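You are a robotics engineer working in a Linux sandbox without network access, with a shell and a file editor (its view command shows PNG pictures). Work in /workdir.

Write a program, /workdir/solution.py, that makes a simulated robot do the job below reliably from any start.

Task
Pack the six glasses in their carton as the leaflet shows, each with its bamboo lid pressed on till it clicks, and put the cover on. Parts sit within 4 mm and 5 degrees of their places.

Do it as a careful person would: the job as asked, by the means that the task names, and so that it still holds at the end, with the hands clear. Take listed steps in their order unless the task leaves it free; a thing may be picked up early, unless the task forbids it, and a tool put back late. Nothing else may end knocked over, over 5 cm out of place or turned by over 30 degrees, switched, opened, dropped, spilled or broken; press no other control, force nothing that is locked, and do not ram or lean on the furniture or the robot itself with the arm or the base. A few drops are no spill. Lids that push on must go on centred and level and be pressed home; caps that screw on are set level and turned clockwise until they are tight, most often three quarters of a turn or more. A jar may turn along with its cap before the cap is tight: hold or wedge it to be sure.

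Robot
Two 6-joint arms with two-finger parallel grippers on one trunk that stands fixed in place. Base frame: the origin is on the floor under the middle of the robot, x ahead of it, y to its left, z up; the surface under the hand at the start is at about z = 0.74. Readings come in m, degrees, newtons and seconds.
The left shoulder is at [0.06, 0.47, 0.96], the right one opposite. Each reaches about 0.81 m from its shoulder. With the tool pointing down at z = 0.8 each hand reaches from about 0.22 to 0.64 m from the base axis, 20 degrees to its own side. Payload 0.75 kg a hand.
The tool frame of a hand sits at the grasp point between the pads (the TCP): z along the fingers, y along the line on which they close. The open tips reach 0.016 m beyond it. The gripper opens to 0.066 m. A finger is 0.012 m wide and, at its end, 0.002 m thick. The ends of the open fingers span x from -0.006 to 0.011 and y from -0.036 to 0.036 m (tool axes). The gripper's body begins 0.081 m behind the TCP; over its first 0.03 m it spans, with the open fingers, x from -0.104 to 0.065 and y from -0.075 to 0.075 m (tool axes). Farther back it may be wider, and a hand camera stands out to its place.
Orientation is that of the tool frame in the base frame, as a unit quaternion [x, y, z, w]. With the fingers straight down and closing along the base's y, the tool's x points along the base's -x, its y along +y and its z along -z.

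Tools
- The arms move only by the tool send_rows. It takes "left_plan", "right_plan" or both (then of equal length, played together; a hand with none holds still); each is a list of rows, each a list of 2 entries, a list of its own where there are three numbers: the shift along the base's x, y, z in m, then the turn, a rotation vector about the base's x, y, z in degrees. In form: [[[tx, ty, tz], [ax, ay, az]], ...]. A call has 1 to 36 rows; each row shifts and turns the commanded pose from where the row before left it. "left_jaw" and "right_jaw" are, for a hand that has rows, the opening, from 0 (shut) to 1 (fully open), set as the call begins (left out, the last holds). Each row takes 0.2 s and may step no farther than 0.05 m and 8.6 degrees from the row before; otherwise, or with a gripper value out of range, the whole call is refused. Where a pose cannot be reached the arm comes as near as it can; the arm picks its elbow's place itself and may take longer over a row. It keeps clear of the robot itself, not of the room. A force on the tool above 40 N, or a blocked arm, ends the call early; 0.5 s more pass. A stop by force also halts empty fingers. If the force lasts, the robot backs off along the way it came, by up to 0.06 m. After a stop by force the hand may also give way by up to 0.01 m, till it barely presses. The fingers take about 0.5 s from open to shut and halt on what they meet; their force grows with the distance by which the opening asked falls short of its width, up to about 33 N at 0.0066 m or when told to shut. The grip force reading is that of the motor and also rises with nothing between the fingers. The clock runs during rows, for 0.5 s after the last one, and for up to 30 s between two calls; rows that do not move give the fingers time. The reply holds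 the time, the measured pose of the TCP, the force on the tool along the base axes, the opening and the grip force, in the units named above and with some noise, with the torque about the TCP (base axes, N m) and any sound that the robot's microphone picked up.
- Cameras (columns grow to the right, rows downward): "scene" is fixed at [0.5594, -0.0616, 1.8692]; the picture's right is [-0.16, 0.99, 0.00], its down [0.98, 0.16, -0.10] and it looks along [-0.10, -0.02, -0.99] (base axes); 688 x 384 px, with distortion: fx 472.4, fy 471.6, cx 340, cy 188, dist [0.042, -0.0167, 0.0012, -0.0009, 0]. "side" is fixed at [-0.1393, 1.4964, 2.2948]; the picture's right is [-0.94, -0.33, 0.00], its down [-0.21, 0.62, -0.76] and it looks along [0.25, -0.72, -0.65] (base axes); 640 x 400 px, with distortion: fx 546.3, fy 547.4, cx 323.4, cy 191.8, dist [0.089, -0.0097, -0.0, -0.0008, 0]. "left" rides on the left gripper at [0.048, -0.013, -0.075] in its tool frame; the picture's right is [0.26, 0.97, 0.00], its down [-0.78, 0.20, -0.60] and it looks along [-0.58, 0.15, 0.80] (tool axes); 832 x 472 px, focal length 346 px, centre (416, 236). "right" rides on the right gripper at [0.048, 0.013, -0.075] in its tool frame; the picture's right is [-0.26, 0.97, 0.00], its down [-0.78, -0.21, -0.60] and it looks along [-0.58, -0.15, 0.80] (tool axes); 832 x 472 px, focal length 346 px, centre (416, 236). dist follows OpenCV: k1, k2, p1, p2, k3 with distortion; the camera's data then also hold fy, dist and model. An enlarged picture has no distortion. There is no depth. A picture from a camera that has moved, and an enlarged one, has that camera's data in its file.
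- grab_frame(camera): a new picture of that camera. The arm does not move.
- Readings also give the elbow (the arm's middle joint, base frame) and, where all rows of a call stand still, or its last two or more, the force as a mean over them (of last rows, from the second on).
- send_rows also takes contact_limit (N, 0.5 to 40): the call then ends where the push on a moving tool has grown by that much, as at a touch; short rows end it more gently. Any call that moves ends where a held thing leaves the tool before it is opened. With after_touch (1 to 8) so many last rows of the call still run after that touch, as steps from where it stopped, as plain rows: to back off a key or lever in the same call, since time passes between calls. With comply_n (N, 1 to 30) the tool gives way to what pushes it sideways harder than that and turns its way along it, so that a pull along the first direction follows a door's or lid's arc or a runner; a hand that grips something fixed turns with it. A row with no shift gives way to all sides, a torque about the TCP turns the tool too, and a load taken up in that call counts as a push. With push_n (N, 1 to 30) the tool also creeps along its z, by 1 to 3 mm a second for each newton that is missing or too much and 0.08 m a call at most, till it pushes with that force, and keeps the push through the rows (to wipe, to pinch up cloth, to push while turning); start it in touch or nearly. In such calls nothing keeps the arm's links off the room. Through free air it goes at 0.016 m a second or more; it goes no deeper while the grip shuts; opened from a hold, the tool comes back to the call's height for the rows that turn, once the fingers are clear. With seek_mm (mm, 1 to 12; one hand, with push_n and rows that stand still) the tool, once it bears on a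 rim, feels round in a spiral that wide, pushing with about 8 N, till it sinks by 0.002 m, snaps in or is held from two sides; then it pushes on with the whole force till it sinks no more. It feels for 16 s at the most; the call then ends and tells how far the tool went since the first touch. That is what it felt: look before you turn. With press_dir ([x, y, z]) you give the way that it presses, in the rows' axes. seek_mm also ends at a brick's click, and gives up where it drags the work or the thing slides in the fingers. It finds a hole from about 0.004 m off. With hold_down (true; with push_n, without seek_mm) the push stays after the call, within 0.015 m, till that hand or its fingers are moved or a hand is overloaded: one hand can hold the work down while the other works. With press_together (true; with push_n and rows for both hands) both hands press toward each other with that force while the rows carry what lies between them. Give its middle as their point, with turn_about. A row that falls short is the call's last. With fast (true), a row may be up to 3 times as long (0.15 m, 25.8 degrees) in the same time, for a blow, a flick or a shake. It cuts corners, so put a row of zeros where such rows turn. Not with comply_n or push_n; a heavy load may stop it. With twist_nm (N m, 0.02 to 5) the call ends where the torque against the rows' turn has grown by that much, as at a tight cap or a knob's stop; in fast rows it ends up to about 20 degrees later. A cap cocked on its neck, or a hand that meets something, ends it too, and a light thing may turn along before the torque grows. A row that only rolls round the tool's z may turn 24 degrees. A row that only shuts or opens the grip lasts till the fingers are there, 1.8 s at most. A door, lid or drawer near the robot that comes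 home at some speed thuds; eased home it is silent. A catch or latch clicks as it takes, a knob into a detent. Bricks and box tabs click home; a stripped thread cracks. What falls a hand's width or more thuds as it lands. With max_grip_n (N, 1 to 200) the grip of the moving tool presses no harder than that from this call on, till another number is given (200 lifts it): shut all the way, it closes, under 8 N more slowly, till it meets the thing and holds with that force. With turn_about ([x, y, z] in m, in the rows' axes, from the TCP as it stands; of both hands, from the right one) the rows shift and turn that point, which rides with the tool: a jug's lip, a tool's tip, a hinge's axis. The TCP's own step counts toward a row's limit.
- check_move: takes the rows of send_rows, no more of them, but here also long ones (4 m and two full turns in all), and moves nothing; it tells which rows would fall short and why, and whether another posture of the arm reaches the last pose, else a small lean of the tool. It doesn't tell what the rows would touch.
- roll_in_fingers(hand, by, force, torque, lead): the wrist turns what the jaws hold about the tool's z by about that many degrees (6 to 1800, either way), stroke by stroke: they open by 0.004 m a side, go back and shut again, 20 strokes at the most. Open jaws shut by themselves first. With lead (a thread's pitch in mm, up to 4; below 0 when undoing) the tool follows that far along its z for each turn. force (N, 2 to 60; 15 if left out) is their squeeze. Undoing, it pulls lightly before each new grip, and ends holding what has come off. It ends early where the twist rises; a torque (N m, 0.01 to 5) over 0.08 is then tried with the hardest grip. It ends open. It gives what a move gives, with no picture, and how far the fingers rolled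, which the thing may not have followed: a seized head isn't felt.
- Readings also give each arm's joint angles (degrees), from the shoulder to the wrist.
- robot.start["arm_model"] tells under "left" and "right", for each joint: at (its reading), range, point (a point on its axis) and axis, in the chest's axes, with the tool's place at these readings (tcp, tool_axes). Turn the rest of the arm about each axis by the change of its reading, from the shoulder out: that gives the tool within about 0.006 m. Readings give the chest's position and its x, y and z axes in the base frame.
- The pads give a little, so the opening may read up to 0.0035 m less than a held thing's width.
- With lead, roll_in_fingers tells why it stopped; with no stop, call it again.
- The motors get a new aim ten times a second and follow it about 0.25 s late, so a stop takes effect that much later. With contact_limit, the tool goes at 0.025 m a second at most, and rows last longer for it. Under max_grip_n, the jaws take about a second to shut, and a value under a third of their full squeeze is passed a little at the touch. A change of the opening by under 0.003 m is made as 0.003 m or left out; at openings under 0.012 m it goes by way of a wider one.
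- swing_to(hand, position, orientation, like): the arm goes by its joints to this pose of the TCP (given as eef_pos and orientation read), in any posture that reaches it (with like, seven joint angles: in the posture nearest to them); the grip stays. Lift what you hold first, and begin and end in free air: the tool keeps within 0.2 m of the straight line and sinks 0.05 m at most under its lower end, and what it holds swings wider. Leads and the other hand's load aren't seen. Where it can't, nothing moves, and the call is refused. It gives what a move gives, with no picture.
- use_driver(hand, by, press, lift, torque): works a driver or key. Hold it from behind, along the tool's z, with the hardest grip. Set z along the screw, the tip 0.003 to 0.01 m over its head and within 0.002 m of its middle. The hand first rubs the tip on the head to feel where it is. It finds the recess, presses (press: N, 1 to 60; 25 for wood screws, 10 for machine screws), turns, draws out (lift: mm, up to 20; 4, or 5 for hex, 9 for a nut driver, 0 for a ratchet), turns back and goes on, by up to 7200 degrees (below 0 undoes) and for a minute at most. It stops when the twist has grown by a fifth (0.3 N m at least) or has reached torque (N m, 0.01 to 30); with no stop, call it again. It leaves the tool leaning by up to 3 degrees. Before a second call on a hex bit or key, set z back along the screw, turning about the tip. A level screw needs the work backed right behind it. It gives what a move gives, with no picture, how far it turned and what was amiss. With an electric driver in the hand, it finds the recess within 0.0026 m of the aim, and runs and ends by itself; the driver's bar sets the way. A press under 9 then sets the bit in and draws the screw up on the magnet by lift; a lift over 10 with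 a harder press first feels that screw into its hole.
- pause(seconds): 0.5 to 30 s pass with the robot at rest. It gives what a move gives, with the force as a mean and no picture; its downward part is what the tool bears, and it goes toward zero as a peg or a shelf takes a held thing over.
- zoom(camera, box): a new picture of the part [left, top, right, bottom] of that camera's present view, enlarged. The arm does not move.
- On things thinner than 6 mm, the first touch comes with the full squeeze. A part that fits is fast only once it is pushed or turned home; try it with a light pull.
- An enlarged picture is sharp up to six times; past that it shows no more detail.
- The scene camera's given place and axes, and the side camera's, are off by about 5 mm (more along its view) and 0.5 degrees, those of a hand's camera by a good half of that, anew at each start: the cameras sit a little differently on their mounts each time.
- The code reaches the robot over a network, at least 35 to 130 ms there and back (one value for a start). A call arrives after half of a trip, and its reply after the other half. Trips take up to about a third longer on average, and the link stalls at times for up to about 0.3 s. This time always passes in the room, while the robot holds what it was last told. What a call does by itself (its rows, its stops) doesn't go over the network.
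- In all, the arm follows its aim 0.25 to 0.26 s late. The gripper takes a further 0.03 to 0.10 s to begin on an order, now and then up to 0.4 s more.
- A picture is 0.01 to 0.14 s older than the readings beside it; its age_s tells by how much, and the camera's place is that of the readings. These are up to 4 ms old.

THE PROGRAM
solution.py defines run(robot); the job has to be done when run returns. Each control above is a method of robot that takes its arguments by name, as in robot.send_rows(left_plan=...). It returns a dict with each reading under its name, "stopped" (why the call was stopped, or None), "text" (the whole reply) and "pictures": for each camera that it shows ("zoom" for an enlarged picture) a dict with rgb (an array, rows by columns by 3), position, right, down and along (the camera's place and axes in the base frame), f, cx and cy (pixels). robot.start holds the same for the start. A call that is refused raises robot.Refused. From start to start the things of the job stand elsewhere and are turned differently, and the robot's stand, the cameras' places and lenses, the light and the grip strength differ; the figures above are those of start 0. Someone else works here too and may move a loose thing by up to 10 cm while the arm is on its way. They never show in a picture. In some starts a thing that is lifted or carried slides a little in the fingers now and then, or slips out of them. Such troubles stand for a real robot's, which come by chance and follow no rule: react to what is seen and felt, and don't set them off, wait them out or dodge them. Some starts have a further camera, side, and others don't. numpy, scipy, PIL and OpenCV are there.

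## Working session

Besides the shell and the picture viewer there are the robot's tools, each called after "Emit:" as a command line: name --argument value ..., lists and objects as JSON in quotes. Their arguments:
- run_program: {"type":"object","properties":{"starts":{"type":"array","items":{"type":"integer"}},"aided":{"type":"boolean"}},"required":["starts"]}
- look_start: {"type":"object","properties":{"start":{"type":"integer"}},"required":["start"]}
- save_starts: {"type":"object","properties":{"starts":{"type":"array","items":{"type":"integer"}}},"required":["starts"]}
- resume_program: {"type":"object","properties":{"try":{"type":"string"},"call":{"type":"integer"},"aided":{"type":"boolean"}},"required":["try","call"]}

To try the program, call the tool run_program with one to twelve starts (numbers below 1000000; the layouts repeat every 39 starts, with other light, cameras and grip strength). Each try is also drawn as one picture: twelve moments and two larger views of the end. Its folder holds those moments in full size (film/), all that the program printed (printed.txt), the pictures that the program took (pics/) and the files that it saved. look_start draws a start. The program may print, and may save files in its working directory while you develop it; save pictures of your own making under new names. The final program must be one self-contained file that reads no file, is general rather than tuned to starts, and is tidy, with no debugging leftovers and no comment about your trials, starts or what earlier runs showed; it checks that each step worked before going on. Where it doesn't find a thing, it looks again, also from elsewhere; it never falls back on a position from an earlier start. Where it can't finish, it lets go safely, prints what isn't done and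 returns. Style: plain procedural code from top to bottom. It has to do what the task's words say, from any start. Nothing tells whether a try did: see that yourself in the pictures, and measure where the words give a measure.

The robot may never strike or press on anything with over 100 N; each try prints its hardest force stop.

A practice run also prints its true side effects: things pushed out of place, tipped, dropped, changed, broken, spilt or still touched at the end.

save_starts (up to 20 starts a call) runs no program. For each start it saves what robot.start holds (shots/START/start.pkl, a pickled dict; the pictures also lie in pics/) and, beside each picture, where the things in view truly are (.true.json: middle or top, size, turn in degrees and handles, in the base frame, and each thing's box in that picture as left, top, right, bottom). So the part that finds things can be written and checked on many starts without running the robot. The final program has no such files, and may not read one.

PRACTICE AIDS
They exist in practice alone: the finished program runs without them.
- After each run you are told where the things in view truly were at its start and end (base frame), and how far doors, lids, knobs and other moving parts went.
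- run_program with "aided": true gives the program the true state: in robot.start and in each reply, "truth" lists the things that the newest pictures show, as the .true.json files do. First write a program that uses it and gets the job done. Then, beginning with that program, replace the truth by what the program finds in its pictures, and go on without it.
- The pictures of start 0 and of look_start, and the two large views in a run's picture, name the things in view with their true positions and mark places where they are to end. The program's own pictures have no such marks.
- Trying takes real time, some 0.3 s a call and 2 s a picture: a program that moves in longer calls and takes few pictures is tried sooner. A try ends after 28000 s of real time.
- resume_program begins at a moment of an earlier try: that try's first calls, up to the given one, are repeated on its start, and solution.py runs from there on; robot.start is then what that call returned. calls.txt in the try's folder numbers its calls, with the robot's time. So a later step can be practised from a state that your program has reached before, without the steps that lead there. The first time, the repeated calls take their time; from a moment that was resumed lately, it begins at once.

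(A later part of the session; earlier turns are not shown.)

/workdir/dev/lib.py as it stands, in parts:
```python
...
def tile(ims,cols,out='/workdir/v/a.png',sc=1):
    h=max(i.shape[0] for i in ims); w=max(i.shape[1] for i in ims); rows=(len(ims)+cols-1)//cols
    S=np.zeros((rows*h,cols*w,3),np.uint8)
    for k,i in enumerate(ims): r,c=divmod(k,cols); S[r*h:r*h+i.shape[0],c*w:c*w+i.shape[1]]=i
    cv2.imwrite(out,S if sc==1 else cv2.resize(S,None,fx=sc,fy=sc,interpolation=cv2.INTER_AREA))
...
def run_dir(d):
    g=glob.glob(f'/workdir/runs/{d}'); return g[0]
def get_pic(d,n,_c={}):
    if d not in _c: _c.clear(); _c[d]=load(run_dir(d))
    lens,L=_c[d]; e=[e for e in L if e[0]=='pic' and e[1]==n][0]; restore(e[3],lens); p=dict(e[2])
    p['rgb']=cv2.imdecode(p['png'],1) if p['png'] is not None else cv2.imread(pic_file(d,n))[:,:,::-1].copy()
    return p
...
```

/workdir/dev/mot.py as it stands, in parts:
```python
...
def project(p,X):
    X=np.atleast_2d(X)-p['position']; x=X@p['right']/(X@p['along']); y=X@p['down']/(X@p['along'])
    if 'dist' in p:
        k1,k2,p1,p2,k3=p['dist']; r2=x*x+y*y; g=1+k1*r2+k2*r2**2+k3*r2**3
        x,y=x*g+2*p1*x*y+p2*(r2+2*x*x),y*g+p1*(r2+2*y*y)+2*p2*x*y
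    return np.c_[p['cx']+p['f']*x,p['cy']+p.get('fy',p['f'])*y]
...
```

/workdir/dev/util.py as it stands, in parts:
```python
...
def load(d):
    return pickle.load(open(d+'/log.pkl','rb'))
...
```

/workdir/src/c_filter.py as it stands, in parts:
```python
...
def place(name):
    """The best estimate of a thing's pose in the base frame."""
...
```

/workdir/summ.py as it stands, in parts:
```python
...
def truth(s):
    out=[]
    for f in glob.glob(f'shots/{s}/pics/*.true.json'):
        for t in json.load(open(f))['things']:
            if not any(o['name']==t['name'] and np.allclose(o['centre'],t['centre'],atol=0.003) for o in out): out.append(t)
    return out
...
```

```bash
cd /workdir; cat src/h_steps.py src/i_job.py; cat dev/devlog.py dev/m1.py mk.sh
```

```text
# ---------------------------------------------------------------- looking

def snap(hand, names):
    """A picture from a hand's camera, enlarged where the named things fill only a part of it."""
    lens, camera = STATE["lens"][hand], place(hand + " camera")
    size = np.array(lens["rgb"].shape[1::-1])
    corners = np.vstack([apply(place(name), THINGS[name]["shape"]["corners"]) for name in names])
    pixels = np.clip(project(lens, camera, corners), 0, size)
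    sharpest = np.linalg.norm(corners.mean(0) - camera[:3, 3]) / lens["f"] / (0.35 * MM)
    scale = min(sharpest, *(size / (np.ptp(pixels, axis=0) + 40)))
    if scale < 1.25:
        return grabbed(hand)
    first = np.clip((pixels.min(0) + pixels.max(0) - size / scale) / 2, 0, size - size / scale)
    picture = zoomed(hand, [*first, *(first + size / scale)])
    note("picture", picture)  # DEV
    return picture


def look(hands, names):
    """Fits the named things to new pictures from these hands. Returns the names of those that they confirm."""
    pictures = [snap(hand, names) for hand in hands]
    shares = [follow(name, pictures) for name in names]
    trace(" look", *hands, *["%s:%s" % (n, "-" if s is None else "%.2f" % s) for n, s in zip(names, shares)])  # DEV
    return [name for name, share in zip(names, shares) if share and share >= 0.55]


def go(hand, goal, rise=0.0, drop=0.0):
    """Takes a hand, with what it holds, round all obstacles to drop above the goal."""
    load = held_by(hand)
    points = THINGS[hand]["shape"]["points"]
    if load:
        points = np.vstack([points, apply(local_pose(load), THINGS[load]["shape"]["points"])])
    poses = lowest_way(hand, place(hand), goal, points, obstacles({hand, load}), rise, drop)
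    if poses is None:
        raise Mishap(f"the {hand} hand has no free way")
    move(hand, poses)


def park(hand):
    rest = tool_pose([0.22, 0.72 * SIDE[hand], 1.08])
    if apart(place(hand), rest)[0] > 0.05:
        go(hand, rest, rise=np.clip(0.96 - place(hand)[2, 3], 0, 0.1))


def watch(hand, target):
    """Sets a hand's camera to look at a place in the carton from the side of its own shoulder."""
    point = np.r_[0.6 * target[:2, 3] + 0.4 * place("carton")[:2, 3], TABLE_Z + 0.1]
    view = best_view(hand, point, heading(point - shoulder(hand)), 25, 0.35)
    if STATE["reply"][hand + "_width"] < 0.06:
        set_jaw(hand, 0.066)
    if apart(view, place(hand))[0] > 0.025:
        go(hand, view)


def missing():
    return [name for kind in KINDS for name in names_of(kind) if not THINGS[name]["known"] and kind != "leaflet"]


def find_missing():
    """Searches with the fixed cameras, the arms out of their way, and then with the hands' cameras."""
    low, high = (0.2, -0.7), (0.85, 0.62)
    for hand in SIDE:
        park(hand)
    for camera in ("scene", "side"):
        if missing() and camera in STATE["lens"]:
            search(wide_picture(camera, low, high), low, high)
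    for x, y in ((0.4, 0.35), (0.4, 0.05), (0.62, 0.3), (0.3, 0.55)):
        for hand in SIDE:
            if missing() and held_by(hand) is None:
                point = np.array([x, y * SIDE[hand], 0.8])
                go(hand, best_view(hand, point, heading(point - shoulder(hand)), 0, 0.35))
                search(grabbed(hand), point[:2] - 0.2, point[:2] + 0.2)
                park(hand)
    if missing():
        raise Mishap("cannot find: " + ", ".join(missing()))


def check_things():
    """Makes sure that the loose things still stand where they did, and finds those that do not."""
    if not missing():
        loose = [name for kind in HANDLING for name in names_of(kind) if THINGS[name]["parent"] is None]
        outlines = np.vstack([footprint(name)[:, 0] * MM for name in loose])
        picture, before = wide_picture("scene", outlines.min(0), outlines.max(0)), saved_filter()
        shares = []  # DEV
        for name in loose:
            doubt(name, 1.5)
            share = fit(name, [picture])
            restore_filter(before)
            THINGS[name]["known"] = share is None or share > 0.4
            shares.append("%s:%s" % (name[:2] + name[-1], "-" if share is None else "%.0f" % (100 * share)))  # DEV
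        trace("check", *shares, "MISSING" * bool(missing()))  # DEV
    if missing():
        find_missing()


def calibrate(hand):
    """Looks at the carton and its neighbours from several sides, which shows how the arm's readings are off."""
    confirmed = 0
    for swing, tilt, distance in ((0, 10, 0.33), (40, 30, 0.27), (-40, 30, 0.27), (0, 0, 0.22)):
        point = apply(place("carton"), (0, 0, 0.06))
        go(hand, best_view(hand, point, heading(point - shoulder(hand)) + swing, tilt, distance))
        picture = grabbed(hand)
        shares = [fit(name, [picture]) for name in (hand, "carton", "cover", "long divider", *names_of("lid"))]
        trace("calibrate", hand, *["-" if s is None else "%.2f" % s for s in shares])  # DEV
        confirmed += (shares[1] or 0) >= 0.55
    park(hand)
    if confirmed < 3:
        raise Mishap(f"the {hand} hand does not see the carton where it should be")


# ---------------------------------------------------------------- taking and putting

def feet_error(name, target):
    """How far the foot of a thing is off its target pose: sideways and in height, at its worst corners."""
    corners = THINGS[name]["shape"]["corners"]
    feet = corners[corners[:, 2] < 2.5 * MM]
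    error = apply(place(name), feet) - apply(target, feet)
    return np.linalg.norm(error[:, :2], axis=1).max(), error[:, 2].max()


def holds(plan):
    """Whether the fingers stand as far apart as the planned grip should keep them."""
    width = STATE["reply"][plan["hand"] + "_width"]
    return max(plan["width"] - 4.5 * MM, 0.7 * MM) < width < plan["width"] + 2.5 * MM


def take(name, plan):
    """Grips a thing, looking at it on the way in."""
    hand, grip, expected = plan["hand"], plan["grip"], place(name)
    set_jaw(hand, 0.066)
    go(hand, backed(expected @ grip))
    for distance in (0.036, 0):
        if not look([hand], [name]) or apart(place(name), expected)[0] > 0.015:
            THINGS[name]["known"] = THINGS[name]["parent"] is not None
            raise Mishap(f"the {name} is not where it was")
        if abs(STATE["reply"][hand + "_width"] - plan["wide"]) > 0.004 and distance == 0:
            set_jaw(hand, plan["wide"])
        for _ in range(4):
            glide(hand, backed(place(name) @ grip, distance))
            error = (inverse(backed(place(name) @ grip, distance)) @ place(hand))[:3, 3]
            if np.abs(error / (1.5, 1.2, 1.8)).max() < MM:
                break
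    trace(" at grip", ((inverse(place(name) @ grip) @ place(hand))[:3, 3] / MM).round(1))  # DEV
    set_jaw(hand, 0, HANDLING[THINGS[name]["kind"]]["squeeze"])
    trace(" width %.1f" % (STATE["reply"][hand + "_width"] / MM), STATE["reply"][hand + "_grip_force"])  # DEV
    if not holds(plan):
        let_go(hand, plan["wide"])
        raise Mishap(f"the {name} is not in the fingers")
    slip = inverse(place(hand)) @ place(name) @ grip
    reset(name, pose(turn(turn_vector(slip[:3, :3]) * [0, 1, 0]), slip[:3, 3] * [1, 0, 1]) @ inverse(grip), hand, 1)
    STATE["clicks"] = 0


def let_go(hand, opening):
    """Stops pressing, opens the fingers no wider than there is room for, and draws them back."""
    play(hand, [STATE["joints"][hand] + STATE["lead"][hand][:, 0]])
    set_jaw(hand, opening)
    glide(hand, backed(place(hand), 0.06))
    set_jaw(hand, 0.066)


def target_of(plan, height=0.0):
    """The pose at this height over the place to which a plan leads, moved aside by the plan's present aim."""
    base = place(plan["parent"]) if plan["parent"] else np.eye(4)
    return raised(base @ pose(position=(*plan["aim"], 0)) @ plan["target"], height)


def tool_for(name, plan, height):
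    """The tool pose that holds the thing at this height over its target."""
    return target_of(plan, height) @ inverse(local_pose(name))


def lineage(name):
    """The things in which a thing sits, outermost first, and the thing itself."""
    return lineage(THINGS[name]["parent"]) + [name] if name else []


def inspect(name, plan):
    """Looks at a held thing and, with both hands' cameras, at what it goes into. Returns whether it was seen."""
    doubt(name, 0.2)
    seen = look(SIDE if plan["parent"] else [plan["hand"]], lineage(plan["parent"]) + [name])
    trace("  off %.1f height %.1f lean %.1f" % (*np.array(feet_error(name, target_of(plan))) / MM, lean(place(name))),  # DEV
          "Fz", resistance(plan["hand"]), "slip", (apply(local_pose(name) @ plan["grip"], PAD) - PAD) / MM,  # DEV
          np.degrees(turn_vector((local_pose(name) @ plan["grip"])[:3, :3])))  # DEV
    if not holds(plan):
        raise Mishap(f"the {name} has left the tool")
    if plan["parent"] and "carton" not in seen:
        raise Mishap("the carton is not where it was")
    return name in seen


def line_up(name, plan, height, tries):
    """Brings a held thing right over its target, at this height."""
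    for _ in range(tries):
        glide(plan["hand"], tool_for(name, plan, height), 0.005)
        if feet_error(name, target_of(plan))[0] < MM:
            inspect(name, plan)
            if feet_error(name, target_of(plan))[0] < 1.2 * MM:
                return


def lower(name, plan):
    """Lowers a held thing in short steps past every rim; a glass passes the first with a berth to the dividers.

    Where the thing is held up, it is lifted off, lined up again and tried a little to the side.
    """
    hand, kind = plan["hand"], THINGS[name]["kind"]
    stops = [(rim + 4) * MM for rim in HANDLING[kind]["rims"]]
    berth = 1.5 * np.sign(plan["target"][:2, 3]) * (kind == "glass")
    sidesteps = [(0, 0), (0, 0), (1, 1), (-1, -1), (1, -1), (-1, 1), (2, 0), (-2, 0), (0, 2), (0, -2)]
    level, stalls = stops[0], 0
    for _ in range(60):
        plan["aim"] = (1.2 * np.array(sidesteps[0]) + berth * (level >= stops[0])) * MM
        if level in stops:
            line_up(name, plan, level, 6 if level == stops[0] else 3)
        height = feet_error(name, target_of(plan))[1]
        if height < 7 * MM:
            plan["aim"] = np.zeros(2)
            return
        passing = any(abs(height - stop) < 5 * MM for stop in stops) or level in stops
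        ahead = [stop for stop in stops if stop < min(level, height - 2 * MM)]
        level = max(height - (9 if passing or stalls else 14) * MM, 3 * MM, *ahead)
        glide(hand, tool_for(name, plan, level), 0.004)
        if passing:
            inspect(name, plan)
        reached = feet_error(name, target_of(plan))[1]
        stalls = stalls + 1 + (resistance(hand) > 3) if reached - level > max(3.5 * MM, 0.5 * (height - level)) else 0
        if stalls: trace("  stall", stalls, "%.1f to %.1f reached %.1f" % (height / MM, level / MM, reached / MM), resistance(hand))  # DEV
        if stalls >= 2:
            sidesteps.pop(0)
            if not sidesteps:
                break
            level, stalls = min([stop for stop in stops if stop > reached + MM], default=stops[0]), 0
            glide(hand, raised(place(hand), max(level - reached, 0) + 2 * MM), 0.005)
            doubt(name, 1)
            inspect(name, plan)
        elif stalls:
            level = reached
    raise Mishap(f"the {name} does not go in")


def put(name, plan):
    """Carries a held thing to its target, sets it down and lets go."""
    hand, parent = plan["hand"], plan["parent"]
    plan["aim"] = np.zeros(2)
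    glide(hand, pulled_in(hand, raised(place(hand), 0.035)))
    look([hand], [name])
    go(hand, tool_for(name, plan, 0), drop=plan["drop"])
    if not inspect(name, plan) and parent:
        raise Mishap(f"the {name} cannot be made out in the fingers")
    if parent:
        lower(name, plan)
    else:
        glide(hand, tool_for(name, plan, 5 * MM))
    for force in (1.5, 4, 8) if parent else (1.5, 3):
        glide(hand, tool_for(name, plan, 0), 0.004, push=force, point=place(name)[:3, 3])
        trace("  push", force, np.array(feet_error(name, target_of(plan))) / MM, resistance(hand))  # DEV
        inspect(name, plan)
        if feet_error(name, target_of(plan))[1] < 2.5 * MM:
            break
    if parent and feet_error(name, target_of(plan))[1] > 4 * MM:
        raise Mishap(f"the {name} does not go all the way down")
    if parent:
        reset(name, inverse(place(parent)) @ place(name), parent, 1.5)
    else:
        reset(name, standing(name, place(name)), None, 2)
    let_go(hand, plan["narrow"])
    confirm(name, plan)


def confirm(name, plan):
    """Looks at a thing that has been let go; if need be, once more from elsewhere."""
    hands = SIDE if plan["parent"] else [plan["hand"]]
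    if name not in look(hands, lineage(name)):
        point = apply(place(name), (0, 0, KINDS[THINGS[name]["kind"]]["top"] * MM))
        go(plan["hand"], best_view(plan["hand"], point, heading(point - shoulder(plan["hand"])), 0, 0.22))
        if name not in look([plan["hand"]], lineage(name)):
            THINGS[name].update(parent=None, known=False)
            raise Mishap(f"the {name} is not where it was let go")
    trace("placed", name, "off %.1f height %.1f lean %.1f" % (*np.array(feet_error(name, target_of(plan))) / MM, lean(place(name))))  # DEV


def lose(name, plan):
    """Frees the hand after a thing has slipped out. Over its target, it may have fallen into place."""
    over_target = feet_error(name, target_of(plan))[0] < 0.01
    THINGS[name].update(parent=None, known=False)
    let_go(plan["hand"], plan["narrow"])
    if over_target:
        reset(name, plan["target"], plan["parent"], 2)
        confirm(name, plan)


def carry(name, plan):
    """Makes a planned move. A thing that will not go to its target is put back where it was."""
    hand = plan["hand"]
    back = dict(plan, parent=THINGS[name]["parent"], target=local_pose(name), drop=max(plan["drop"], 0.04))
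    if plan["parent"]:
        watch(OTHER[hand], target_of(plan))
    else:
        park(OTHER[hand])
    take(name, plan)
    for attempt, goal in enumerate((plan, plan, plan, back, back)):
        try:
            if attempt in (1, 2):
                park(hand)
                park(OTHER[hand])
                check_things()
                doubt(name, 3)
                if plan["parent"]:
                    watch(OTHER[hand], target_of(plan))
            put(name, goal)
            if goal is plan:
                return
            raise Mishap(f"the {name} had to be put back")
        except Mishap as mishap:
            trace("MISHAP in carry", mishap, STATE["reply"][hand + "_width"])  # DEV
            if held_by(hand) and ("left the tool" in str(mishap) or not holds(plan)):
                lose(name, goal)
            if held_by(hand) is None:
                raise
    raise Unfinished(f"the {name} can be neither put in its place nor put back")


def press_home(lid, plan):
    """Presses on the middle of a lid with the fingertips, harder each time, until it has clicked."""
    hand, top = plan["hand"], apply(place(lid), (0, 0, KINDS["lid"]["top"] * MM))
    rotation = (target_of(plan) @ plan["grip"])[:3, :3]
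    touch = pose(rotation, top - rotation @ np.array([8 if plan["tilt"] else 3, 0, 15.5]) * MM)
    set_jaw(hand, 0.02)
    go(hand, touch, drop=0.025)
    glide(hand, raised(touch, 0.005))
    for force in (13, 21, 28, 34):
        glide(hand, touch, 0.004, push=force, point=top)
        trace("  press", force, ((inverse(touch) @ place(hand))[:3, 3] / MM).round(1), STATE["reply"][hand + "_contact_force"])  # DEV
        if STATE["clicks"]:
            break
    glide(hand, raised(touch, 0.04))
    if not STATE["clicks"]:
        raise Mishap(f"the {lid} has not clicked")


def set_down(hand):
    """Lowers what a hand still holds until something bears it, and lets go."""
    for _ in range(40):
        if resistance(hand) > 3:
            break
        glide(hand, raised(place(hand), -0.01))
    THINGS[held_by(hand)].update(parent=None, known=False)
    let_go(hand, 0.066)


# ---------------------------------------------------------------- the job

def in_carton(x, y, z=4, yaw=0):
    return pose(about_z(yaw), np.array([x, y, z]) * MM)


CELLS = [(-63, 18), (0, 18), (0, -45), (-63, -45), (63, 18), (63, -45)]
ON_GLASS = pose(position=(0, 0, 0.103))

# the leaflet's steps; a lid goes on the glass that stands at its place
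PACKING = ([("long divider", in_carton(0, -13.5))]
           + [("short divider", in_carton(x, -13.5, yaw=90)) for x in (-31.5, 31.5)]
           + [("straw box", in_carton(-14.5, 63)), ("brush tube", in_carton(80, 63))]
           + [(kind, in_carton(x, y)) for kind in ("glass", "lid") for x, y in CELLS]
           + [("cover", in_carton(0, 0, 55))])


def set_aside(name):
    """Moves a thing to a free spot within easy reach."""
    targets = [option for rank, spot in enumerate(free_spots(name))
               for option in alike(THINGS[name]["kind"], spot, -0.04 * rank)[::2]]
    plan = plan_move(name, SIDE, targets)
    if plan is None:
        raise Mishap(f"the {name} cannot be moved")
    carry(name, plan)


def bring_carton():
    """Clears the packing place and moves the carton there, in several goes where one grip will not do."""
    for _ in range(4):
        goal, now = packing_place(), place("carton")
        distance, angle = apart(now, goal)
        if distance < 0.012 and angle < 8:
            return
        for name in names_of("glass") + names_of("lid"):
            if depth_in(footprint("carton", goal), place(name)[:2, 3]) > -0.06:
                set_aside(name)
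        scene, targets = obstacles({"carton", "room", *SIDE}), []
        for share in (0, 0.5):
            for spin in range(-180, 180, 45):
                target = pose(about_z(spin) @ goal[:3, :3], goal[:3, 3] + share * (now[:3, 3] - goal[:3, 3]))
                gain = (distance - apart(target, goal)[0]) / 0.05 + (angle - abs(spin)) / 45
                if clearance(apply(target, THINGS["carton"]["shape"]["points"]), scene, 0.008) >= 0.008 and gain > 0:
                    targets.append((target, gain + 2 * (share == spin == 0)))
        plan = plan_move("carton", SIDE, targets)
        if plan is None:
            break
        carry("carton", plan)
    raise Mishap("the carton cannot be brought within reach of both hands")


def thing_at(kind, target, parent):
    """The thing of this kind that has been put at or near the target in the frame of parent, or None."""
    return next((name for name in names_of(kind) if THINGS[name]["parent"] == parent
                 and np.linalg.norm((local_pose(name) - target)[:2, 3]) < 0.025), None)


def seated(name, target):
    """Whether a thing is down in its place and upright."""
    error = (local_pose(name) - target)[:3, 3]
    return np.linalg.norm(error[:2]) < 5.5 * MM and error[2] < 4 * MM and lean(local_pose(name)) < 6


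def plan_packing(kind, target, parent):
    """The thing to take for a place, the nearest first, and the plan for it; no plan where it has to come nearer."""
    misplaced = thing_at(kind, target, parent)
    loose = [name for name in names_of(kind) if THINGS[name]["parent"] is None]
    for name in [misplaced] if misplaced else sorted(loose, key=lambda name: place(name)[0, 3]):
        plan = plan_move(name, SIDE, alike(kind, target), parent)
        if plan and (plan["tilt"] <= 30 or np.hypot(*(place(name)[:3, 3] - shoulder(plan["hand"]))[:2]) < 0.66):
            return name, plan
    return name, None if kind in ("glass", "lid") else plan


def pack(kind, target):
    """Puts a thing of this kind in its place, unless one sits there already; a lid is then pressed home."""
    parent, plan = "carton", None
    if kind == "lid":
        parent, target = thing_at("glass", target, "carton"), ON_GLASS
    name = thing_at(kind, target, parent)
    if not (name and seated(name, target)):
        name, plan = plan_packing(kind, target, parent)
        if plan is None and kind in ("glass", "lid", "cover"):
            set_aside(name)
            name, plan = plan_packing(kind, target, parent)
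        if plan is None:
            raise Mishap(f"no grip takes the {name} to its place")
        carry(name, plan)
        if not seated(name, target):
            raise Mishap(f"the {name} does not sit right")
    if kind == "lid":
        plan = plan or plan_move(name, SIDE, alike(kind, target), parent)
        if plan is None:
            raise Mishap(f"no hand reaches the {name} to press it")
        press_home(name, plan)


def persist(step, *arguments):
    """Does a step, with a fresh look at the table before each of its few tries."""
    for failures in range(6):
        STATE["failures"] = failures
        try:
            check_things()
            return step(*arguments)
        except Mishap as mishap:
            trace("MISHAP", mishap)  # DEV
            trouble = str(mishap)
    raise Unfinished(trouble)


def clear_hands():
    for hand in SIDE:
        try:
            if held_by(hand):
                set_down(hand)
            park(hand)
        except Mishap as mishap:
            print(f"The {hand} hand is not out of the way: {mishap}")


def run(robot):
    start_filter(robot)
    start_servo()
    to_do = list(PACKING)
    try:
        for hand in SIDE:
            persist(calibrate, hand)
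        persist(bring_carton)
        while to_do:
            persist(pack, *to_do[0])
            to_do.pop(0)
        print("All is packed, the lids have clicked and the cover is on.")
    except Unfinished as trouble:
        print(f"Stopped: {trouble}. Not in place:", ", ".join(kind for kind, _ in to_do))
    clear_hands()


import pickle, time, os
cv2.setNumThreads(1)
np.set_printoptions(precision=2,suppress=True,linewidth=200)
LOG=[]; TRACE=open('trace.txt','w')
class Counting:
    def __init__(s,robot,n=0): s.robot=robot; s.n=n; s.start=robot.start; s.Refused=robot.Refused
    def __getattr__(s,k):
        def f(**a):
            r=getattr(s.robot,k)(**a); s.n+=1
            if r.get('heard'): trace('SOUND',k,r['heard'])
            return r
        return f
def trace(*a):
    print('%4d %5.0f'%(STATE['robot'].n,STATE['reply']['time']),*a,file=TRACE,flush=True)
def note(what,*a):
    if what=='call':
        LOG.append(('call',STATE['robot'].n,a[0],{k:v for k,v in a[1].items() if 'plan' not in k},{k:v for k,v in a[2].items() if k not in('pictures','truth')},{h:place(h) for h in SIDE},dict(STATE.get('command',{}))))
        keys=STATE.setdefault('keys',set(a[2])|{'pictures'})
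        extra=None
        snd=[l for l in a[2]['text'].splitlines() if any(w in l.lower() for w in('sound','click','thud','heard','microph'))]
        if extra: trace('SOUND',extra)
    elif what=='move': LOG.append(('move',STATE['robot'].n)+a)
    elif what=='picture':
        p={k:v for k,v in a[0].items() if k not in('log','rgb')}
        p['png']=cv2.imencode('.png',a[0]['rgb'],[cv2.IMWRITE_PNG_COMPRESSION,1])[1] if 'position' not in p else None
        LOG.append(('pic',STATE['robot'].n,p,snapshot()))
def snapshot():
    S={k:(v.copy() if hasattr(v,'copy') else v) for k,v in STATE.items() if k not in('robot','lens','reply')}
    S['reply']={k:v for k,v in STATE['reply'].items() if k not in('pictures','text','arm_model')}
    import copy
    return copy.deepcopy((S,{n:{k:v for k,v in t.items() if k!='shape'} for n,t in THINGS.items()}))
def checkpoint(label):
    pickle.dump((STATE['robot'].n,snapshot(),STATE['lens']),open(f'ck_{label}.pkl','wb')); trace('=====',label)
def restore(snap,lens):
    import copy
    S,T=copy.deepcopy(snap); STATE.update(S); STATE['lens']=lens; THINGS.clear(); THINGS.update(T)
    for n,t in T.items(): t['shape']=KINDS[t['kind']]['shape'] if t['kind'] in KINDS else room_shape(200) if n=='room' else gripper_shape(round(S['reply'][n+'_width']/MM*2)/2) if n in SIDE else None
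def save(): pickle.dump((STATE.get('lens'),LOG),open('log.pkl','wb'))
def run(robot):
    robot=Counting(robot)
    steps=[('calibrate',lambda:[persist(calibrate,h) for h in SIDE]),('carton',lambda:persist(bring_carton))]
    labels=['long','short0','short1','straw','tube']+[f'{k}{i}' for k in('glass','lid') for i in range(6)]+['cover']
    steps+=[(l,lambda p=p:persist(pack,*p)) for l,p in zip(labels,PACKING)]+[('park',lambda:0)]
    if RESUME:
        n,snap_,lens=pickle.load(open(f'/workdir/runs/{RESUME[0]}/ck_{RESUME[1]}.pkl','rb')); robot.n=n; STATE['robot']=robot; restore(snap_,lens)
        steps=steps[[l for l,_ in steps].index(RESUME[1]):]
    else:
        start_filter(robot); start_servo()
    try:
        try:
            for label,step in steps:
                checkpoint(label)
                if label==STOP: return
                step()
            print('DONE')
        except Unfinished as e: print('UNFINISHED',label,e); trace('UNFINISHED',e)
        clear_hands()
    finally: save(); print('cpu %.0f'%time.process_time(),'calls',robot.n)
#!/bin/bash
# mk.sh STOP [run label]
cd /workdir; cat src/[a-z]_*.py dev/devlog.py ${MAIN:-dev/m1.py} > solution.py
echo "STOP='$1'" >> solution.py
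if [ -n "$2" ]; then echo "RESUME=('$2','$3')" >> solution.py; grep "===== $3" runs/$2/trace.txt; else echo "RESUME=None" >> solution.py; fi
python3 -m py_compile solution.py
```

```bash
cd /workdir; cat dev/lib.py dev/ov.py dev/e1.py dev/e3.py dev/rp.py dev/ra.py dev/c5.py; ls runs | tail -30; ls shots/0
```

```text
import glob,pickle,sys,time,types,os
for f in sorted(glob.glob('/workdir/src/[a-z]_*.py')): exec(compile(open(f).read(),f,'exec'))
np.set_printoptions(precision=3,suppress=True,linewidth=190)
def load(d): return pickle.load(open(d+'/log.pkl','rb'))
KN={'six-cell carton':'carton','carton cover':'cover','small can glass':'glass','small bamboo lid':'lid'}
def true_pose(t): return pose(about_z(t['yaw']),[*t['centre'][:2],t['foot_top_z'][0]])
def from_truth(st,sig=None):
    n={}
    for t in st['truth']:
        k=KN.get(t['name'],t['name']); n[k]=n.get(k,0)+1
        add_thing(k if KINDS[k]['count']==1 else f'{k} {n[k]}',k,true_pose(t),spread((.4,.4,.05),(.02,.02,.4)) if sig is None else sig)
def draw(picture,names,sc=1,gamma=1):
    im=cv2.resize((255*(picture['rgb'][:,:,::-1]/255.)**gamma).astype(np.uint8),None,fx=sc,fy=sc,interpolation=cv2.INTER_CUBIC)
    for name in names:
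        E=expected_edges(name,picture)
        if len(E['points'])==0: continue
        wh,w=seen_edges(picture,E,4); ok=(w*(np.abs(wh)<1.2)).max(1)>0.3
        for p,o,su in zip(E['pixels'],ok,E['sure']): cv2.circle(im,tuple(np.round(((p+0.5)*sc-0.5)*8).astype(int)),6,((0,255,0) if o else (0,0,255)) if su else ((255,255,0) if o else (255,0,255)),-1,cv2.LINE_AA,3)
    return im
def tile(ims,cols,out='/workdir/v/a.png',sc=1):
    h=max(i.shape[0] for i in ims); w=max(i.shape[1] for i in ims); rows=(len(ims)+cols-1)//cols
    S=np.zeros((rows*h,cols*w,3),np.uint8)
    for k,i in enumerate(ims): r,c=divmod(k,cols); S[r*h:r*h+i.shape[0],c*w:c*w+i.shape[1]]=i
    cv2.imwrite(out,S if sc==1 else cv2.resize(S,None,fx=sc,fy=sc,interpolation=cv2.INTER_AREA))
def note(*a): pass
def trace(*a): print(*a)
_dl=open('/workdir/dev/devlog.py').read(); exec(_dl[_dl.index('def restore'):_dl.index('def save')])
def run_dir(d):
    g=glob.glob(f'/workdir/runs/{d}'); return g[0]
def get_pic(d,n,_c={}):
    if d not in _c: _c.clear(); _c[d]=load(run_dir(d))
    lens,L=_c[d]; e=[e for e in L if e[0]=='pic' and e[1]==n][0]; restore(e[3],lens); p=dict(e[2])
    p['rgb']=cv2.imdecode(p['png'],1) if p['png'] is not None else cv2.imread(pic_file(d,n))[:,:,::-1].copy()
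    return p
def get_ck(d,label):
    n,snap_,lens=pickle.load(open(f'{run_dir(d)}/ck_{label}.pkl','rb')); restore(snap_,lens)
def pic_file(d,n):
    C=[int(l.split()[0]) for l in open(run_dir(d)+'/calls.txt') if l.split()[-1] in('zoom','grab_frame')]
    F=sorted([f for f in glob.glob(run_dir(d)+'/pics/*.png') if not os.path.basename(f).startswith('000')],key=lambda f:int(os.path.basename(f).split('_')[0]))
    return F[C.index(n)-len(C)]
def scatter(x,y,title='',w=400,h=300,c=None):
    im=np.full((h,w,3),255,np.uint8); x=np.array(x,float); y=np.array(y,float)
    lo=np.array([x.min(),y.min()]); sp=np.array([np.ptp(x),np.ptp(y)])+1e-9
    f=lambda a,b:(int(10+(a-lo[0])/sp[0]*(w-20)),int(h-20-(b-lo[1])/sp[1]*(h-40)))
    cv2.line(im,f(0,lo[1]),f(0,lo[1]+sp[1]),(200,200,200)); cv2.line(im,f(lo[0],0),f(lo[0]+sp[0],0),(200,200,200))
    for i,(a,b) in enumerate(zip(x,y)): cv2.circle(im,f(a,b),2,(200,0,0) if c is None or not c[i] else (0,0,220),-1)
    cv2.putText(im,f'{title} x {lo[0]:.2f}..{lo[0]+sp[0]:.2f} y {lo[1]:.2f}..{lo[1]+sp[1]:.2f}',(3,13),0,0.45,(0,0,0)); return im
from lib import *
# ov.py run names n1 n2 ... : overlay after refit ; env RAW=1 no overlay, SC scale, COLS
d=sys.argv[1]; names=sys.argv[2].split(','); ims=[]
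for n in sys.argv[3:]:
    p=get_pic(d,int(n)); r=[]
    if not os.environ.get('PRE'):
        for k in names: r.append(follow(k,[p]))
    im=draw(p,[] if os.environ.get('RAW') else names,gamma=float(os.environ.get('G',0.8)))
    cv2.putText(im,n+' '+' '.join('%.2f'%(x or 0) for x in r),(5,22),0,0.7,(0,255,255),2); ims.append(im)
tile(ims,int(os.environ.get('COLS',2)),sc=float(os.environ.get('SC',0.8)))
from lib import *
ims=[]
name=sys.argv[1]; SCL=float(os.environ.get('Z',2))
for a in sys.argv[2:]:
    d,n=a.split(':'); n=int(n)
    try: p=get_pic(d,n)
    except IndexError: print(d,n); continue
    doubt(name,2); follow('carton',[p]); s=follow(name,[p]); print(d,n,p['camera'],s,np.round(STATE.get('last fit',0),2))
    E=expected_edges(name,p); c=E['pixels'].mean(0) if len(E['pixels']) else np.array([400,230])
    a=draw(p,[] if os.environ.get('RAW') else [name],sc=SCL,gamma=0.7); x,y=(np.clip(SCL*c-[240,220],0,[a.shape[1]-480,a.shape[0]-440])).astype(int); ims.append(a[y:y+440,x:x+480])
tile(ims,3)
from lib import *
ims=[]
for a in sys.argv[2:]:
    d,n=a.split(':'); p=get_pic(d,int(n)); im=draw(p,[k for k in sys.argv[1].split(',') if k and THINGS[k]['known']],gamma=0.7)
    k=float(os.environ.get('W',760))/max(im.shape[:2]); im=cv2.resize(im,None,fx=k,fy=k,interpolation=cv2.INTER_AREA)
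    cv2.putText(im,a,(5,22),0,0.7,(0,255,255),2); ims.append(im)
tile(ims,int(os.environ.get('COLS',2)))
from lib import *
# replay: run name first last
d,name,a,b=sys.argv[1],sys.argv[2],int(sys.argv[3]),int(sys.argv[4])
p=get_pic(d,a); lens,L=load(run_dir(d)); t=THINGS[name]; reset(name,t['base'],t['parent'],1); base=t['base'].copy()
E=[e for e in L if a<=e[1]<=b and e[0]!='move']; P=[]; ims=[]
for i,e in enumerate(E):
    if e[0]=='call': take_readings(e[4])
    else:
        keep=dict(STATE),{n:dict(t) for n,t in THINGS.items()}; P.append(get_pic(d,e[1])); STATE.update(keep[0]); THINGS.update(keep[1])
        if i+1<len(E) and E[i+1][0]=='pic': continue
        c=follow('carton',P); doubt(name,0.2); s=follow(name,P); lf=STATE['last fit']
        dl=local_pose(name)@inverse(base); print(e[1],c and round(c,2),s and round(s,2),np.round(lf,2),'pad shift',(apply(dl,PAD)-PAD)*1e3,'rot',np.degrees(turn_vector(dl[:3,:3])),'in carton',(inverse(place('carton'))@place(name))[:3,3]*1e3)
        ims+=[draw(p,[name,'carton'],gamma=0.8) for p in P]; P=[]
tile(ims[-int(os.environ.get('N',4)):],2,sc=0.9)
from lib import *
import lib,re,collections
# ra.py runs... : replays every look of the runs one step; prints per-kind stats
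def looks(d):
    for l in open(run_dir(d)+'/trace.txt'):
        m=re.match(r'\s*(\d+)\s+\d+\s+look ((?:left |right )+)(.*)',l)
        if m: yield int(m[1]),m[2].split(),[(a.strip(),b) for a,b in re.findall(r'([^:]+):(\S+)',m[3])]
def kind_of(n): return THINGS[n]['kind']
if __name__=='__main__':
    SH=[]; lib.__dict__['trace']=lambda *a: SH.append(a)
    R=collections.defaultdict(list); only=os.environ.get('K')
    for d in sys.argv[1:]:
        for n,hands,names in looks(d):
            if only and not any(only in a for a,_ in names): continue
            P=[get_pic(d,n-len(hands)+1+i) for i in range(len(hands))]
            for name,old in names:
                SH.clear(); before=place(name); s=follow(name,P); k=kind_of(name)+('/held' if THINGS[name]['parent'] in SIDE else '/in' if THINGS[name]['parent'] else '')
                if s is not None: R[k].append((s,float(old) if old!='-' else s,len(SH),apart(before,place(name))[0]*1e3))
                if s is not None and (os.environ.get('V') and (only or '') in name and (SH or s<0.65 or os.environ['V']=='2')): print(d,n,hands,name,old,'%.2f'%s,'moved %.1f'%R[k][-1][3],SH)
    for k,v in sorted(R.items()):
        v=np.array(v); print('%-20s n %3d share %.3f (was %.3f) min %.2f  <.55: %d  shifted %d  move %.2f'%(k,len(v),v[:,0].mean(),v[:,1].mean(),v[:,0].min(),(v[:,0]<.55).sum(),(v[:,2]>0).sum(),v[:,3].mean()))
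from c4 import *
import c4
def setup(s):
    st,T,F=world(s)
    L=np.array([t['centre'][:2] for t in T if 'lid' in t['name']]); G=np.array([t['centre'][:2] for t in T if 'glass' in t['name']])
    ontray=[t for t in T if t['foot_top_z'][0]>0.744]
    Gt=np.array([t['centre'][:2] for t in ontray if 'glass' in t['name']])@F[:2,:2]
    c=np.array([Gt[:,0].min()-0.043,(Gt[:,1].min()+Gt[:,1].max())/2])
    add_thing('tray 2','tray',pose(F,F@[*c,0.74]),spread(1,1))
    n=len(L)
    for y in (-0.095,0,0.095):
        if n<6: n+=1; add_thing(f'lid {n}','lid',pose(F,F@[c[0]-0.126,c[1]+y,0.745]),spread(1,1))
    add_thing('leaflet','leaflet',pose(F@about_z(-90),F@[c[0]+0.29,c[1]-0.36,0.74]),spread(1,1))
    return missing()
if __name__=='__main__':
    import lib
    G=lib.__dict__
    OUT=[]
    G['press_home']=lambda *a:True
    def carry(name,plan,berth=0):
        T=(place(plan['parent']) if plan['parent'] else np.eye(4))@plan['target']
        add_thing(name,THINGS[name]['kind'],plan['target'],spread(1,1),plan['parent']); return True
    G['carry']=carry; G['check_things']=lambda:0
    G['trace']=lambda *a: OUT.append(a[1][:2]+a[2][0].upper()+str(a[4])+'/'+a[5][6:9] if a[0]=='plan' else str(a))
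    for s in map(int,sys.argv[1:]):
        OUT.clear(); t=time.time(); m=setup(s); start_servo()
        try:
            persist(bring_carton); OUT.append('|')
            for p in PACKING: persist(pack,*p)
        except Unfinished as e: OUT.append('FAIL '+str(e))
        print(s,m or '',packing_place()[:2,3].round(2),'%.0fs'%(time.time()-t),*OUT,flush=True)
008_start20
008_start8
010_start20
010_start30
010_start7
011_start0
011_start7
014_start7
015_start7
016_start0
016_start28
016_start7
017_start0
017_start28
017_start7
018_start0
018_start28
018_start7
019_start0
019_start11
019_start13
019_start14
019_start2
019_start22
019_start25
019_start27
019_start31
019_start5
019_start6
019_start9
pics
start.pkl
```

```bash
cd /workdir; for s in 0 5 6 14 22 25 2 13; do echo == $s; head -22 runs/019_start$s/trace.txt | cut -c1-200; done
```

```text
== 0
   0     0 ===== calibrate
  13    13 tray 0.66+0.77 0.50+0.76
  13    13 leaflet 0.80+0.56 0.80+0.56 0.80+0.29
  13    13 carton 0.63+0.98 0.44+0.64 0.47+0.61
  13    13 cover 0.86+1.00 0.59+0.61 0.63+0.53
  13    13 long divider 0.80+0.96 0.72+0.00 0.70+0.00
  13    13 short divider 0.87+0.94 0.84+0.95 0.83+0.00 0.80+0.00
  13    13 straw box 0.72+0.63 0.64+0.63 0.69+0.46
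  13    13 brush tube 0.86+0.80 0.61+0.23 0.60+0.18
  13    13 glass 0.91+1.00 0.90+0.99 0.89+0.99 0.88+1.00 0.88+1.00 0.87+0.99 0.39+0.54
  13    13 lid 0.85+0.98 0.83+0.99 0.84+0.98 0.86+0.96 0.84+0.97 0.84+0.94 0.44+0.00 0.41+0.00
  25    13 straw box 0.55+0.58 0.55+0.53 0.55+0.46
  27    33 straw box 0.46+0.43 0.39+0.30 0.43+0.17
  30    41 straw box 0.49+0.36 0.46+0.31 0.44+0.13
  33    52 straw box 0.41+0.42 0.41+0.37 0.41+0.37
  36    64 straw box 0.44+0.32 0.40+0.35 0.40+0.33
  39    75 straw box 0.38+0.04 0.41+0.00 0.39+0.00
  42    86 straw box 0.44+0.00 0.44+0.00 0.44+0.00
  45    94 straw box 0.62+0.08 0.42+0.26 0.42+0.27
  48   101 straw box 0.49+0.26 0.42+0.33 0.50+0.25
  49   105 MISHAP cannot find: straw box
  58   105 straw box 0.64+0.61 0.70+0.51 0.67+0.48
== 5
   0     0 ===== calibrate
  13    10 tray 0.54+0.74 0.51+0.77
  13    10 leaflet 0.80+0.77 0.80+0.77 0.80+0.72
  13    10 carton 0.60+0.90 0.39+0.60 0.38+0.55
  13    10 cover 0.86+1.00 0.61+0.58 0.60+0.53
  13    10 long divider 0.86+0.99 0.62+0.46 0.63+0.00
  13    10 short divider 0.86+0.98 0.86+0.92 0.77+0.23 0.84+0.00
  13    10 straw box 0.62+0.60 0.66+0.31 0.63+0.25
  13    10 brush tube 0.88+0.79 0.66+0.12 0.59+0.17
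  13    10 glass 0.88+0.99 0.86+1.00 0.87+0.99 0.86+1.00 0.85+1.00 0.85+0.99 0.44+0.54 0.43+0.44
  13    10 lid 0.85+0.91 0.83+0.86 0.83+0.85 0.85+0.81 0.83+0.79 0.84+0.77 0.47+0.00 0.46+0.00
  22    10 straw box 0.60+0.39 0.54+0.40 0.67+0.23
  24    30 straw box 0.55+0.25 0.49+0.20 0.47+0.20
  27    39 straw box 0.58+0.30 0.59+0.30 0.55+0.28
  30    49 straw box 0.42+0.82 0.58+0.41 0.60+0.38
  33    62 straw box 0.42+0.23 0.61+0.00 0.55+0.00
  36    73 straw box 0.46+0.07 0.41+0.00 0.40+0.00
  39    84 straw box 0.59+0.41 0.62+0.35 0.48+0.00
  42    92 straw box 0.44+0.27 0.42+0.24 0.40+0.25
  45    98 straw box 0.52+0.49 0.53+0.35 0.45+0.42
  46   102 MISHAP cannot find: straw box
  55   102 straw box 0.68+0.55 0.65+0.32 0.57+0.30
== 6
   0     0 ===== calibrate
  13    10 tray 0.53+0.76 0.39+0.62
  13    10 leaflet 0.80+0.73 0.80+0.73 0.80+0.57
  13    10 carton 0.65+0.97 0.51+0.57 0.43+0.55
  13    10 cover 0.79+0.99 0.53+0.49 0.48+0.49
  13    10 long divider 0.80+0.95 0.78+0.00 0.74+0.00
  13    10 short divider 0.79+0.94 0.80+0.92 0.84+0.00 0.83+0.00
  13    10 straw box 0.64+0.92 0.60+0.63 0.62+0.00
  13    10 brush tube 0.88+0.80 0.59+0.18 0.56+0.05
  13    10 glass 0.90+1.00 0.90+1.00 0.89+1.00 0.89+1.00 0.86+0.99 0.87+0.98 0.47+0.62 0.38+0.56
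  13    10 lid 0.86+0.99 0.86+0.99 0.86+0.98 0.86+0.98 0.84+0.99 0.85+0.98 0.43+0.00 0.42+0.00
  22    10 tray 0.35+0.51 0.52+0.00
  24    29 tray
  27    38 tray
  30    48 tray
  33    60 tray
  36    71 tray
  39    82 tray
  42    90 tray
  45    96 tray
  46   100 MISHAP cannot find: tray 2
  55   100 tray 0.39+0.71 0.59+0.00
== 14
   0     0 ===== calibrate
  16    13 tray 0.57+0.81
  16    13 leaflet 0.80+0.78 0.80+0.78 0.80+0.38
  16    13 carton 0.60+0.98 0.45+0.55 0.39+0.46
  16    13 cover 0.85+0.97 0.52+0.48 0.52+0.41
  16    13 long divider 0.87+0.92 0.78+0.00 0.77+0.00
  16    13 short divider 0.84+0.91 0.79+0.95 0.87+0.42 0.85+0.00
  16    13 straw box 0.59+0.94 0.60+0.47 0.56+0.48
  16    13 brush tube 0.88+0.81 0.59+0.18 0.58+0.06
  16    13 glass 0.93+1.00 0.92+1.00 0.92+1.00 0.91+1.00 0.91+1.00 0.91+0.99 0.42+1.00 0.40+1.00
  16    13 lid 0.88+1.00 0.87+1.00 0.87+0.99 0.87+0.99 0.87+0.98 0.86+0.97 0.45+0.00 0.42+0.00
  25    13 tray
  27    33 tray 0.40+0.00
  30    41 tray
  33    52 tray
  36    64 tray
  39    75 tray
  42    85 tray
  45    93 tray
  48   100 tray
  49   103 MISHAP cannot find: tray 2
  61   103 tray 0.37+0.53 0.59+0.00
== 22
   0     0 ===== calibrate
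  16    13 tray 0.57+0.57 0.44+0.54
  16    13 leaflet 0.80+0.77 0.80+0.77 0.80+0.60
  16    13 carton 0.64+0.89 0.41+0.54 0.43+0.41
  16    13 cover 0.87+0.97 0.55+0.64 0.49+0.17
  16    13 long divider 0.86+0.95 0.71+0.00 0.66+0.00
  16    13 short divider 0.88+0.96 0.86+0.94 0.83+0.00 0.83+0.00
  16    13 straw box 0.80+0.75 0.66+0.88 0.67+0.38
  16    13 brush tube 0.89+0.82 0.61+0.29 0.59+0.12
  16    13 glass 0.81+0.97 0.67+0.92 0.65+0.93 0.62+0.92 0.56+0.90 0.40+1.00 0.40+1.00 0.39+1.00
  16    13 lid 0.80+0.92 0.78+0.93 0.79+0.87 0.77+0.88 0.81+0.81 0.76+0.00 0.37+0.25 0.45+0.16
  28    13 tray 0.53+0.67
  28    13 lid 0.77+0.00 0.76+0.00 0.75+0.00
  30    32 tray 0.36+0.00
  30    32 lid 0.88+0.00 0.88+0.00 0.83+0.00
  33    41 tray
  33    41 lid
  36    51 tray
  36    51 lid 0.46+0.80 0.89+0.00 0.83+0.00
  39    63 tray
  39    63 lid 0.44+0.56 0.40+0.57 0.42+0.45
  42    74 tray
== 25
   0     0 ===== calibrate
  16    13 tray 0.57+0.64 0.41+0.63
  16    13 leaflet 0.80+0.37 0.80+0.24 0.80+0.22
  16    13 carton 0.65+0.91 0.40+0.52 0.44+0.43
  16    13 cover 0.87+0.98 0.53+0.65 0.55+0.34
  16    13 long divider 0.85+0.97 0.64+0.00 0.63+0.00
  16    13 short divider 0.86+0.96 0.85+0.96 0.79+0.00 0.78+0.00
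  16    13 straw box 0.76+0.96 0.72+0.82 0.73+0.67
  16    13 brush tube 0.89+0.83 0.59+0.23 0.62+0.13
  16    13 glass 0.72+0.97 0.54+0.88 0.39+1.00 0.39+1.00 0.38+1.00 0.35+1.00 0.53+0.81 0.48+0.81
  16    13 lid 0.81+0.95 0.81+0.91 0.41+0.52 0.80+0.00 0.80+0.00 0.79+0.00 0.78+0.00 0.47+0.16
  22    13 tray 0.39+0.00
  22    13 leaflet 0.80+0.73 0.80+0.63 0.80+0.18
  22    13 lid 0.64+0.96 0.65+0.94 0.61+0.94 0.56+0.96 0.53+0.48 0.68+0.00
  24    33 tray
  24    33 lid 0.88+0.00 0.88+0.00 0.85+0.00 0.37+0.00
  27    42 tray
  27    42 lid
  30    52 tray
  30    52 lid 0.87+0.00 0.83+0.00 0.79+0.00 0.38+0.00
  33    64 tray
  33    64 lid 0.80+0.00 0.39+0.00
== 2
   0     0 ===== calibrate
  16    13 tray 0.55+0.65 0.51+0.61
  16    13 leaflet 0.80+0.66 0.80+0.66
  16    13 carton 0.66+0.95 0.43+0.51 0.43+0.41
  16    13 cover 0.89+0.97 0.48+0.57 0.49+0.52
  16    13 long divider 0.86+0.93 0.79+0.00 0.74+0.00
  16    13 short divider 0.88+1.00 0.87+0.98 0.84+0.00 0.84+0.00
  16    13 straw box 0.84+0.93 0.69+0.00 0.67+0.00
  16    13 brush tube 0.89+0.90 0.57+0.25 0.61+0.14
  16    13 glass 0.86+0.99 0.65+0.96 0.61+0.87 0.62+0.84 0.63+0.80 0.60+0.81 0.37+1.00 0.37+1.00
  16    13 lid 0.82+0.95 0.77+0.98 0.77+0.98 0.79+0.93 0.77+0.94 0.80+0.89 0.47+0.00 0.44+0.00
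  25    13 tray 0.43+0.49 0.60+0.00
  27    32 tray
  30    41 tray
  33    51 tray
  36    63 tray
  39    75 tray
  42    85 tray
  45    94 tray
  48   100 tray
  49   104 MISHAP cannot find: tray 2
  61   104 tray 0.50+0.80 0.58+0.00
== 13
   0     0 ===== calibrate
  15    13 tray 0.64+0.72 0.45+0.58
  15    13 leaflet 0.80+0.59 0.80+0.59 0.80+0.29
  15    13 carton 0.72+0.95 0.44+0.55 0.43+0.55
  15    13 cover 0.88+0.96 0.51+0.57 0.55+0.40
  15    13 long divider 0.85+0.87 0.68+0.25 0.72+0.00
  15    13 short divider 0.88+0.96 0.87+0.92 0.83+0.00 0.83+0.00
  15    13 straw box 0.67+0.87 0.70+0.63 0.56+0.41
  15    13 brush tube 0.90+0.82 0.60+0.23 0.58+0.23
  15    13 glass 0.84+0.97 0.70+1.00 0.66+0.95 0.66+0.93 0.65+0.91 0.43+1.00 0.60+0.82 0.38+1.00
  15    13 lid 0.80+0.96 0.80+0.95 0.81+0.93 0.84+0.86 0.79+0.91 0.76+0.00 0.48+0.00 0.44+0.00
  24    13 tray 0.44+0.61 0.60+0.00
  24    13 lid 0.85+0.00 0.84+0.00 0.82+0.00
  26    32 tray
  26    32 lid 0.89+0.00 0.89+0.00 0.88+0.00
  29    41 tray
  29    41 lid
  32    51 tray
  32    51 lid 0.83+1.00 0.44+0.00 0.41+0.00
  35    63 tray
  38    74 tray
  41    85 tray
```

```bash
cd /workdir; cat dev/c4.py; cat dev/c1.py; ls shots/0/pics; python3 -c "
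import json
for t in json.load(open('shots/0/pics/000_scene.true.json')): print(t)" | cut -c1-300 | head -30
```

```text
from lib import *
sys.path.insert(0,'/workdir'); os.chdir('/workdir'); import summ
def world(s):
    st=pickle.load(open(f'shots/{s}/start.pkl','rb')); start_filter(types.SimpleNamespace(start=st)); T=summ.truth(s); from_truth(dict(truth=T))
    c=place('cover'); yaw=heading(place('straw box')[:3,0]); F=about_z(yaw)
    add_thing('tray 1','tray',pose(about_z(yaw+90*0),c[:3,3]+F@[-0.07,-0.035,-0.005]),spread(1,1))
    return st,T,F
if __name__=='__main__':
  for d in ('runs/011_start0','runs/011_start7'):
    st,L=load(d); start_filter(types.SimpleNamespace(start=st))
    e=[e for e in L if e[0]=='pic'][0]; p=e[1]; take_readings(e[2]); trace=lambda *a:0
    search(p,(0.2,-0.65),(0.9,0.6))
    for n in ('tray 1','tray 2','leaflet','cover','straw box',*names_of('lid'),*names_of('glass')): print(n,(place(n)[:2,3]*1e3).round(),round(heading(place(n)[:3,0])),end='; ')
    print(packing_place())
from lib import *
ims=[]
for d in sys.argv[1:]:
    st,L=load(d); start_filter(types.SimpleNamespace(start=st))
    e=[e for e in L if e[0]=='pic'][0]; p=e[1]; take_readings(e[2])
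    t=time.time(); search(p,(0.2,-0.65),(0.9,0.6)); print(time.time()-t,[n for n in THINGS if not THINGS[n]['known']])
    im=draw(p,[n for n in THINGS if THINGS[n]['known'] and THINGS[n]['kind'] in KINDS])
    for b in THINGS['room']['shape']['solids'][1:]:
        for u in project(p,place('scene camera'),b['samples'][:,:3]): cv2.circle(im,tuple(u.astype(int)),1,(255,255,0),-1)
    ims.append(im if im.shape[0]<im.shape[1] else np.rot90(im,-1))
tile(ims,1,sc=0.8)
000_left.json
000_left.png
000_left.true.json
000_right.json
000_right.png
000_right.true.json
000_scene.json
000_scene.png
000_scene.true.json
000_side.json
000_side.png
000_side.true.json
time_s
things
```

```bash
cd /workdir/dev; cat ../summ.py | head -30; cat > s1.py <<'E'
from lib import *
sys.path.insert(0,'/workdir'); os.chdir('/workdir'); import summ
SUR=[('019_start%d'%s,s) for s in (0,2,5,6,9,11,13,14,22,25,27,31)]
def first_pic(d):
    lens,L=load(run_dir(d)); return [e for e in L if e[0]=='pic'][0][1]
def survey(d):
    return get_pic(d,first_pic(d))
if __name__=='__main__':
    ims=[]
    for d,s in SUR:
        p=survey(d); t=[t for t in summ.truth(s%39) if t['name']=='straw box'][0]
        c=project(p,place('scene camera'),np.array([t['centre']]))[0].astype(int)
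        im=cv2.getRectSubPix(p['rgb'][:,:,::-1].copy(),(190,250),tuple(map(float,c))); im=cv2.resize(im,None,fx=1.6,fy=1.6,interpolation=cv2.INTER_CUBIC)
        cv2.putText(im,str(s),(5,22),0,0.7,(0,255,255),2); ims.append(im)
    tile(ims,6)
E
python3 s1.py
```

```text
import json,glob,pickle,numpy as np
def truth(s):
    out=[]
    for f in glob.glob(f'shots/{s}/pics/*.true.json'):
        for t in json.load(open(f))['things']:
            if not any(o['name']==t['name'] and np.allclose(o['centre'],t['centre'],atol=0.003) for o in out): out.append(t)
    return out
if __name__=='__main__':
  for s in range(39):
    T=truth(s); st=pickle.load(open(f'shots/{s}/start.pkl','rb'))
    print(s,list(st['pictures']),np.round(st['pictures']['scene']['position'],2),st['pictures']['scene']['f'], 'L',np.round(st['left_eef_pos'],2),'R',np.round(st['right_eef_pos'],2))
    line=''
    for n in ['six-cell carton','carton cover','long divider','short divider','straw box','brush tube']:
        for t in T:
            if t['name']==n: line+=f" {n.split()[0][:5]}({t['centre'][0]:.3f},{t['centre'][1]:.3f},{t['foot_top_z'][0]:.3f},{t['yaw']:.0f})"
    print('  ',line)
    print('   G',[tuple(t['centre'][:2]) for t in T if 'glass' in t['name']])
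    print('   L',[tuple(t['centre'][:2]) for t in T if 'lid' in t['name']])
    o={(t['name'],tuple(t['size'])) for t in T}
    if s==0: o0=o; print(o)
    elif o-o0: print('   DIFF',o-o0)
```

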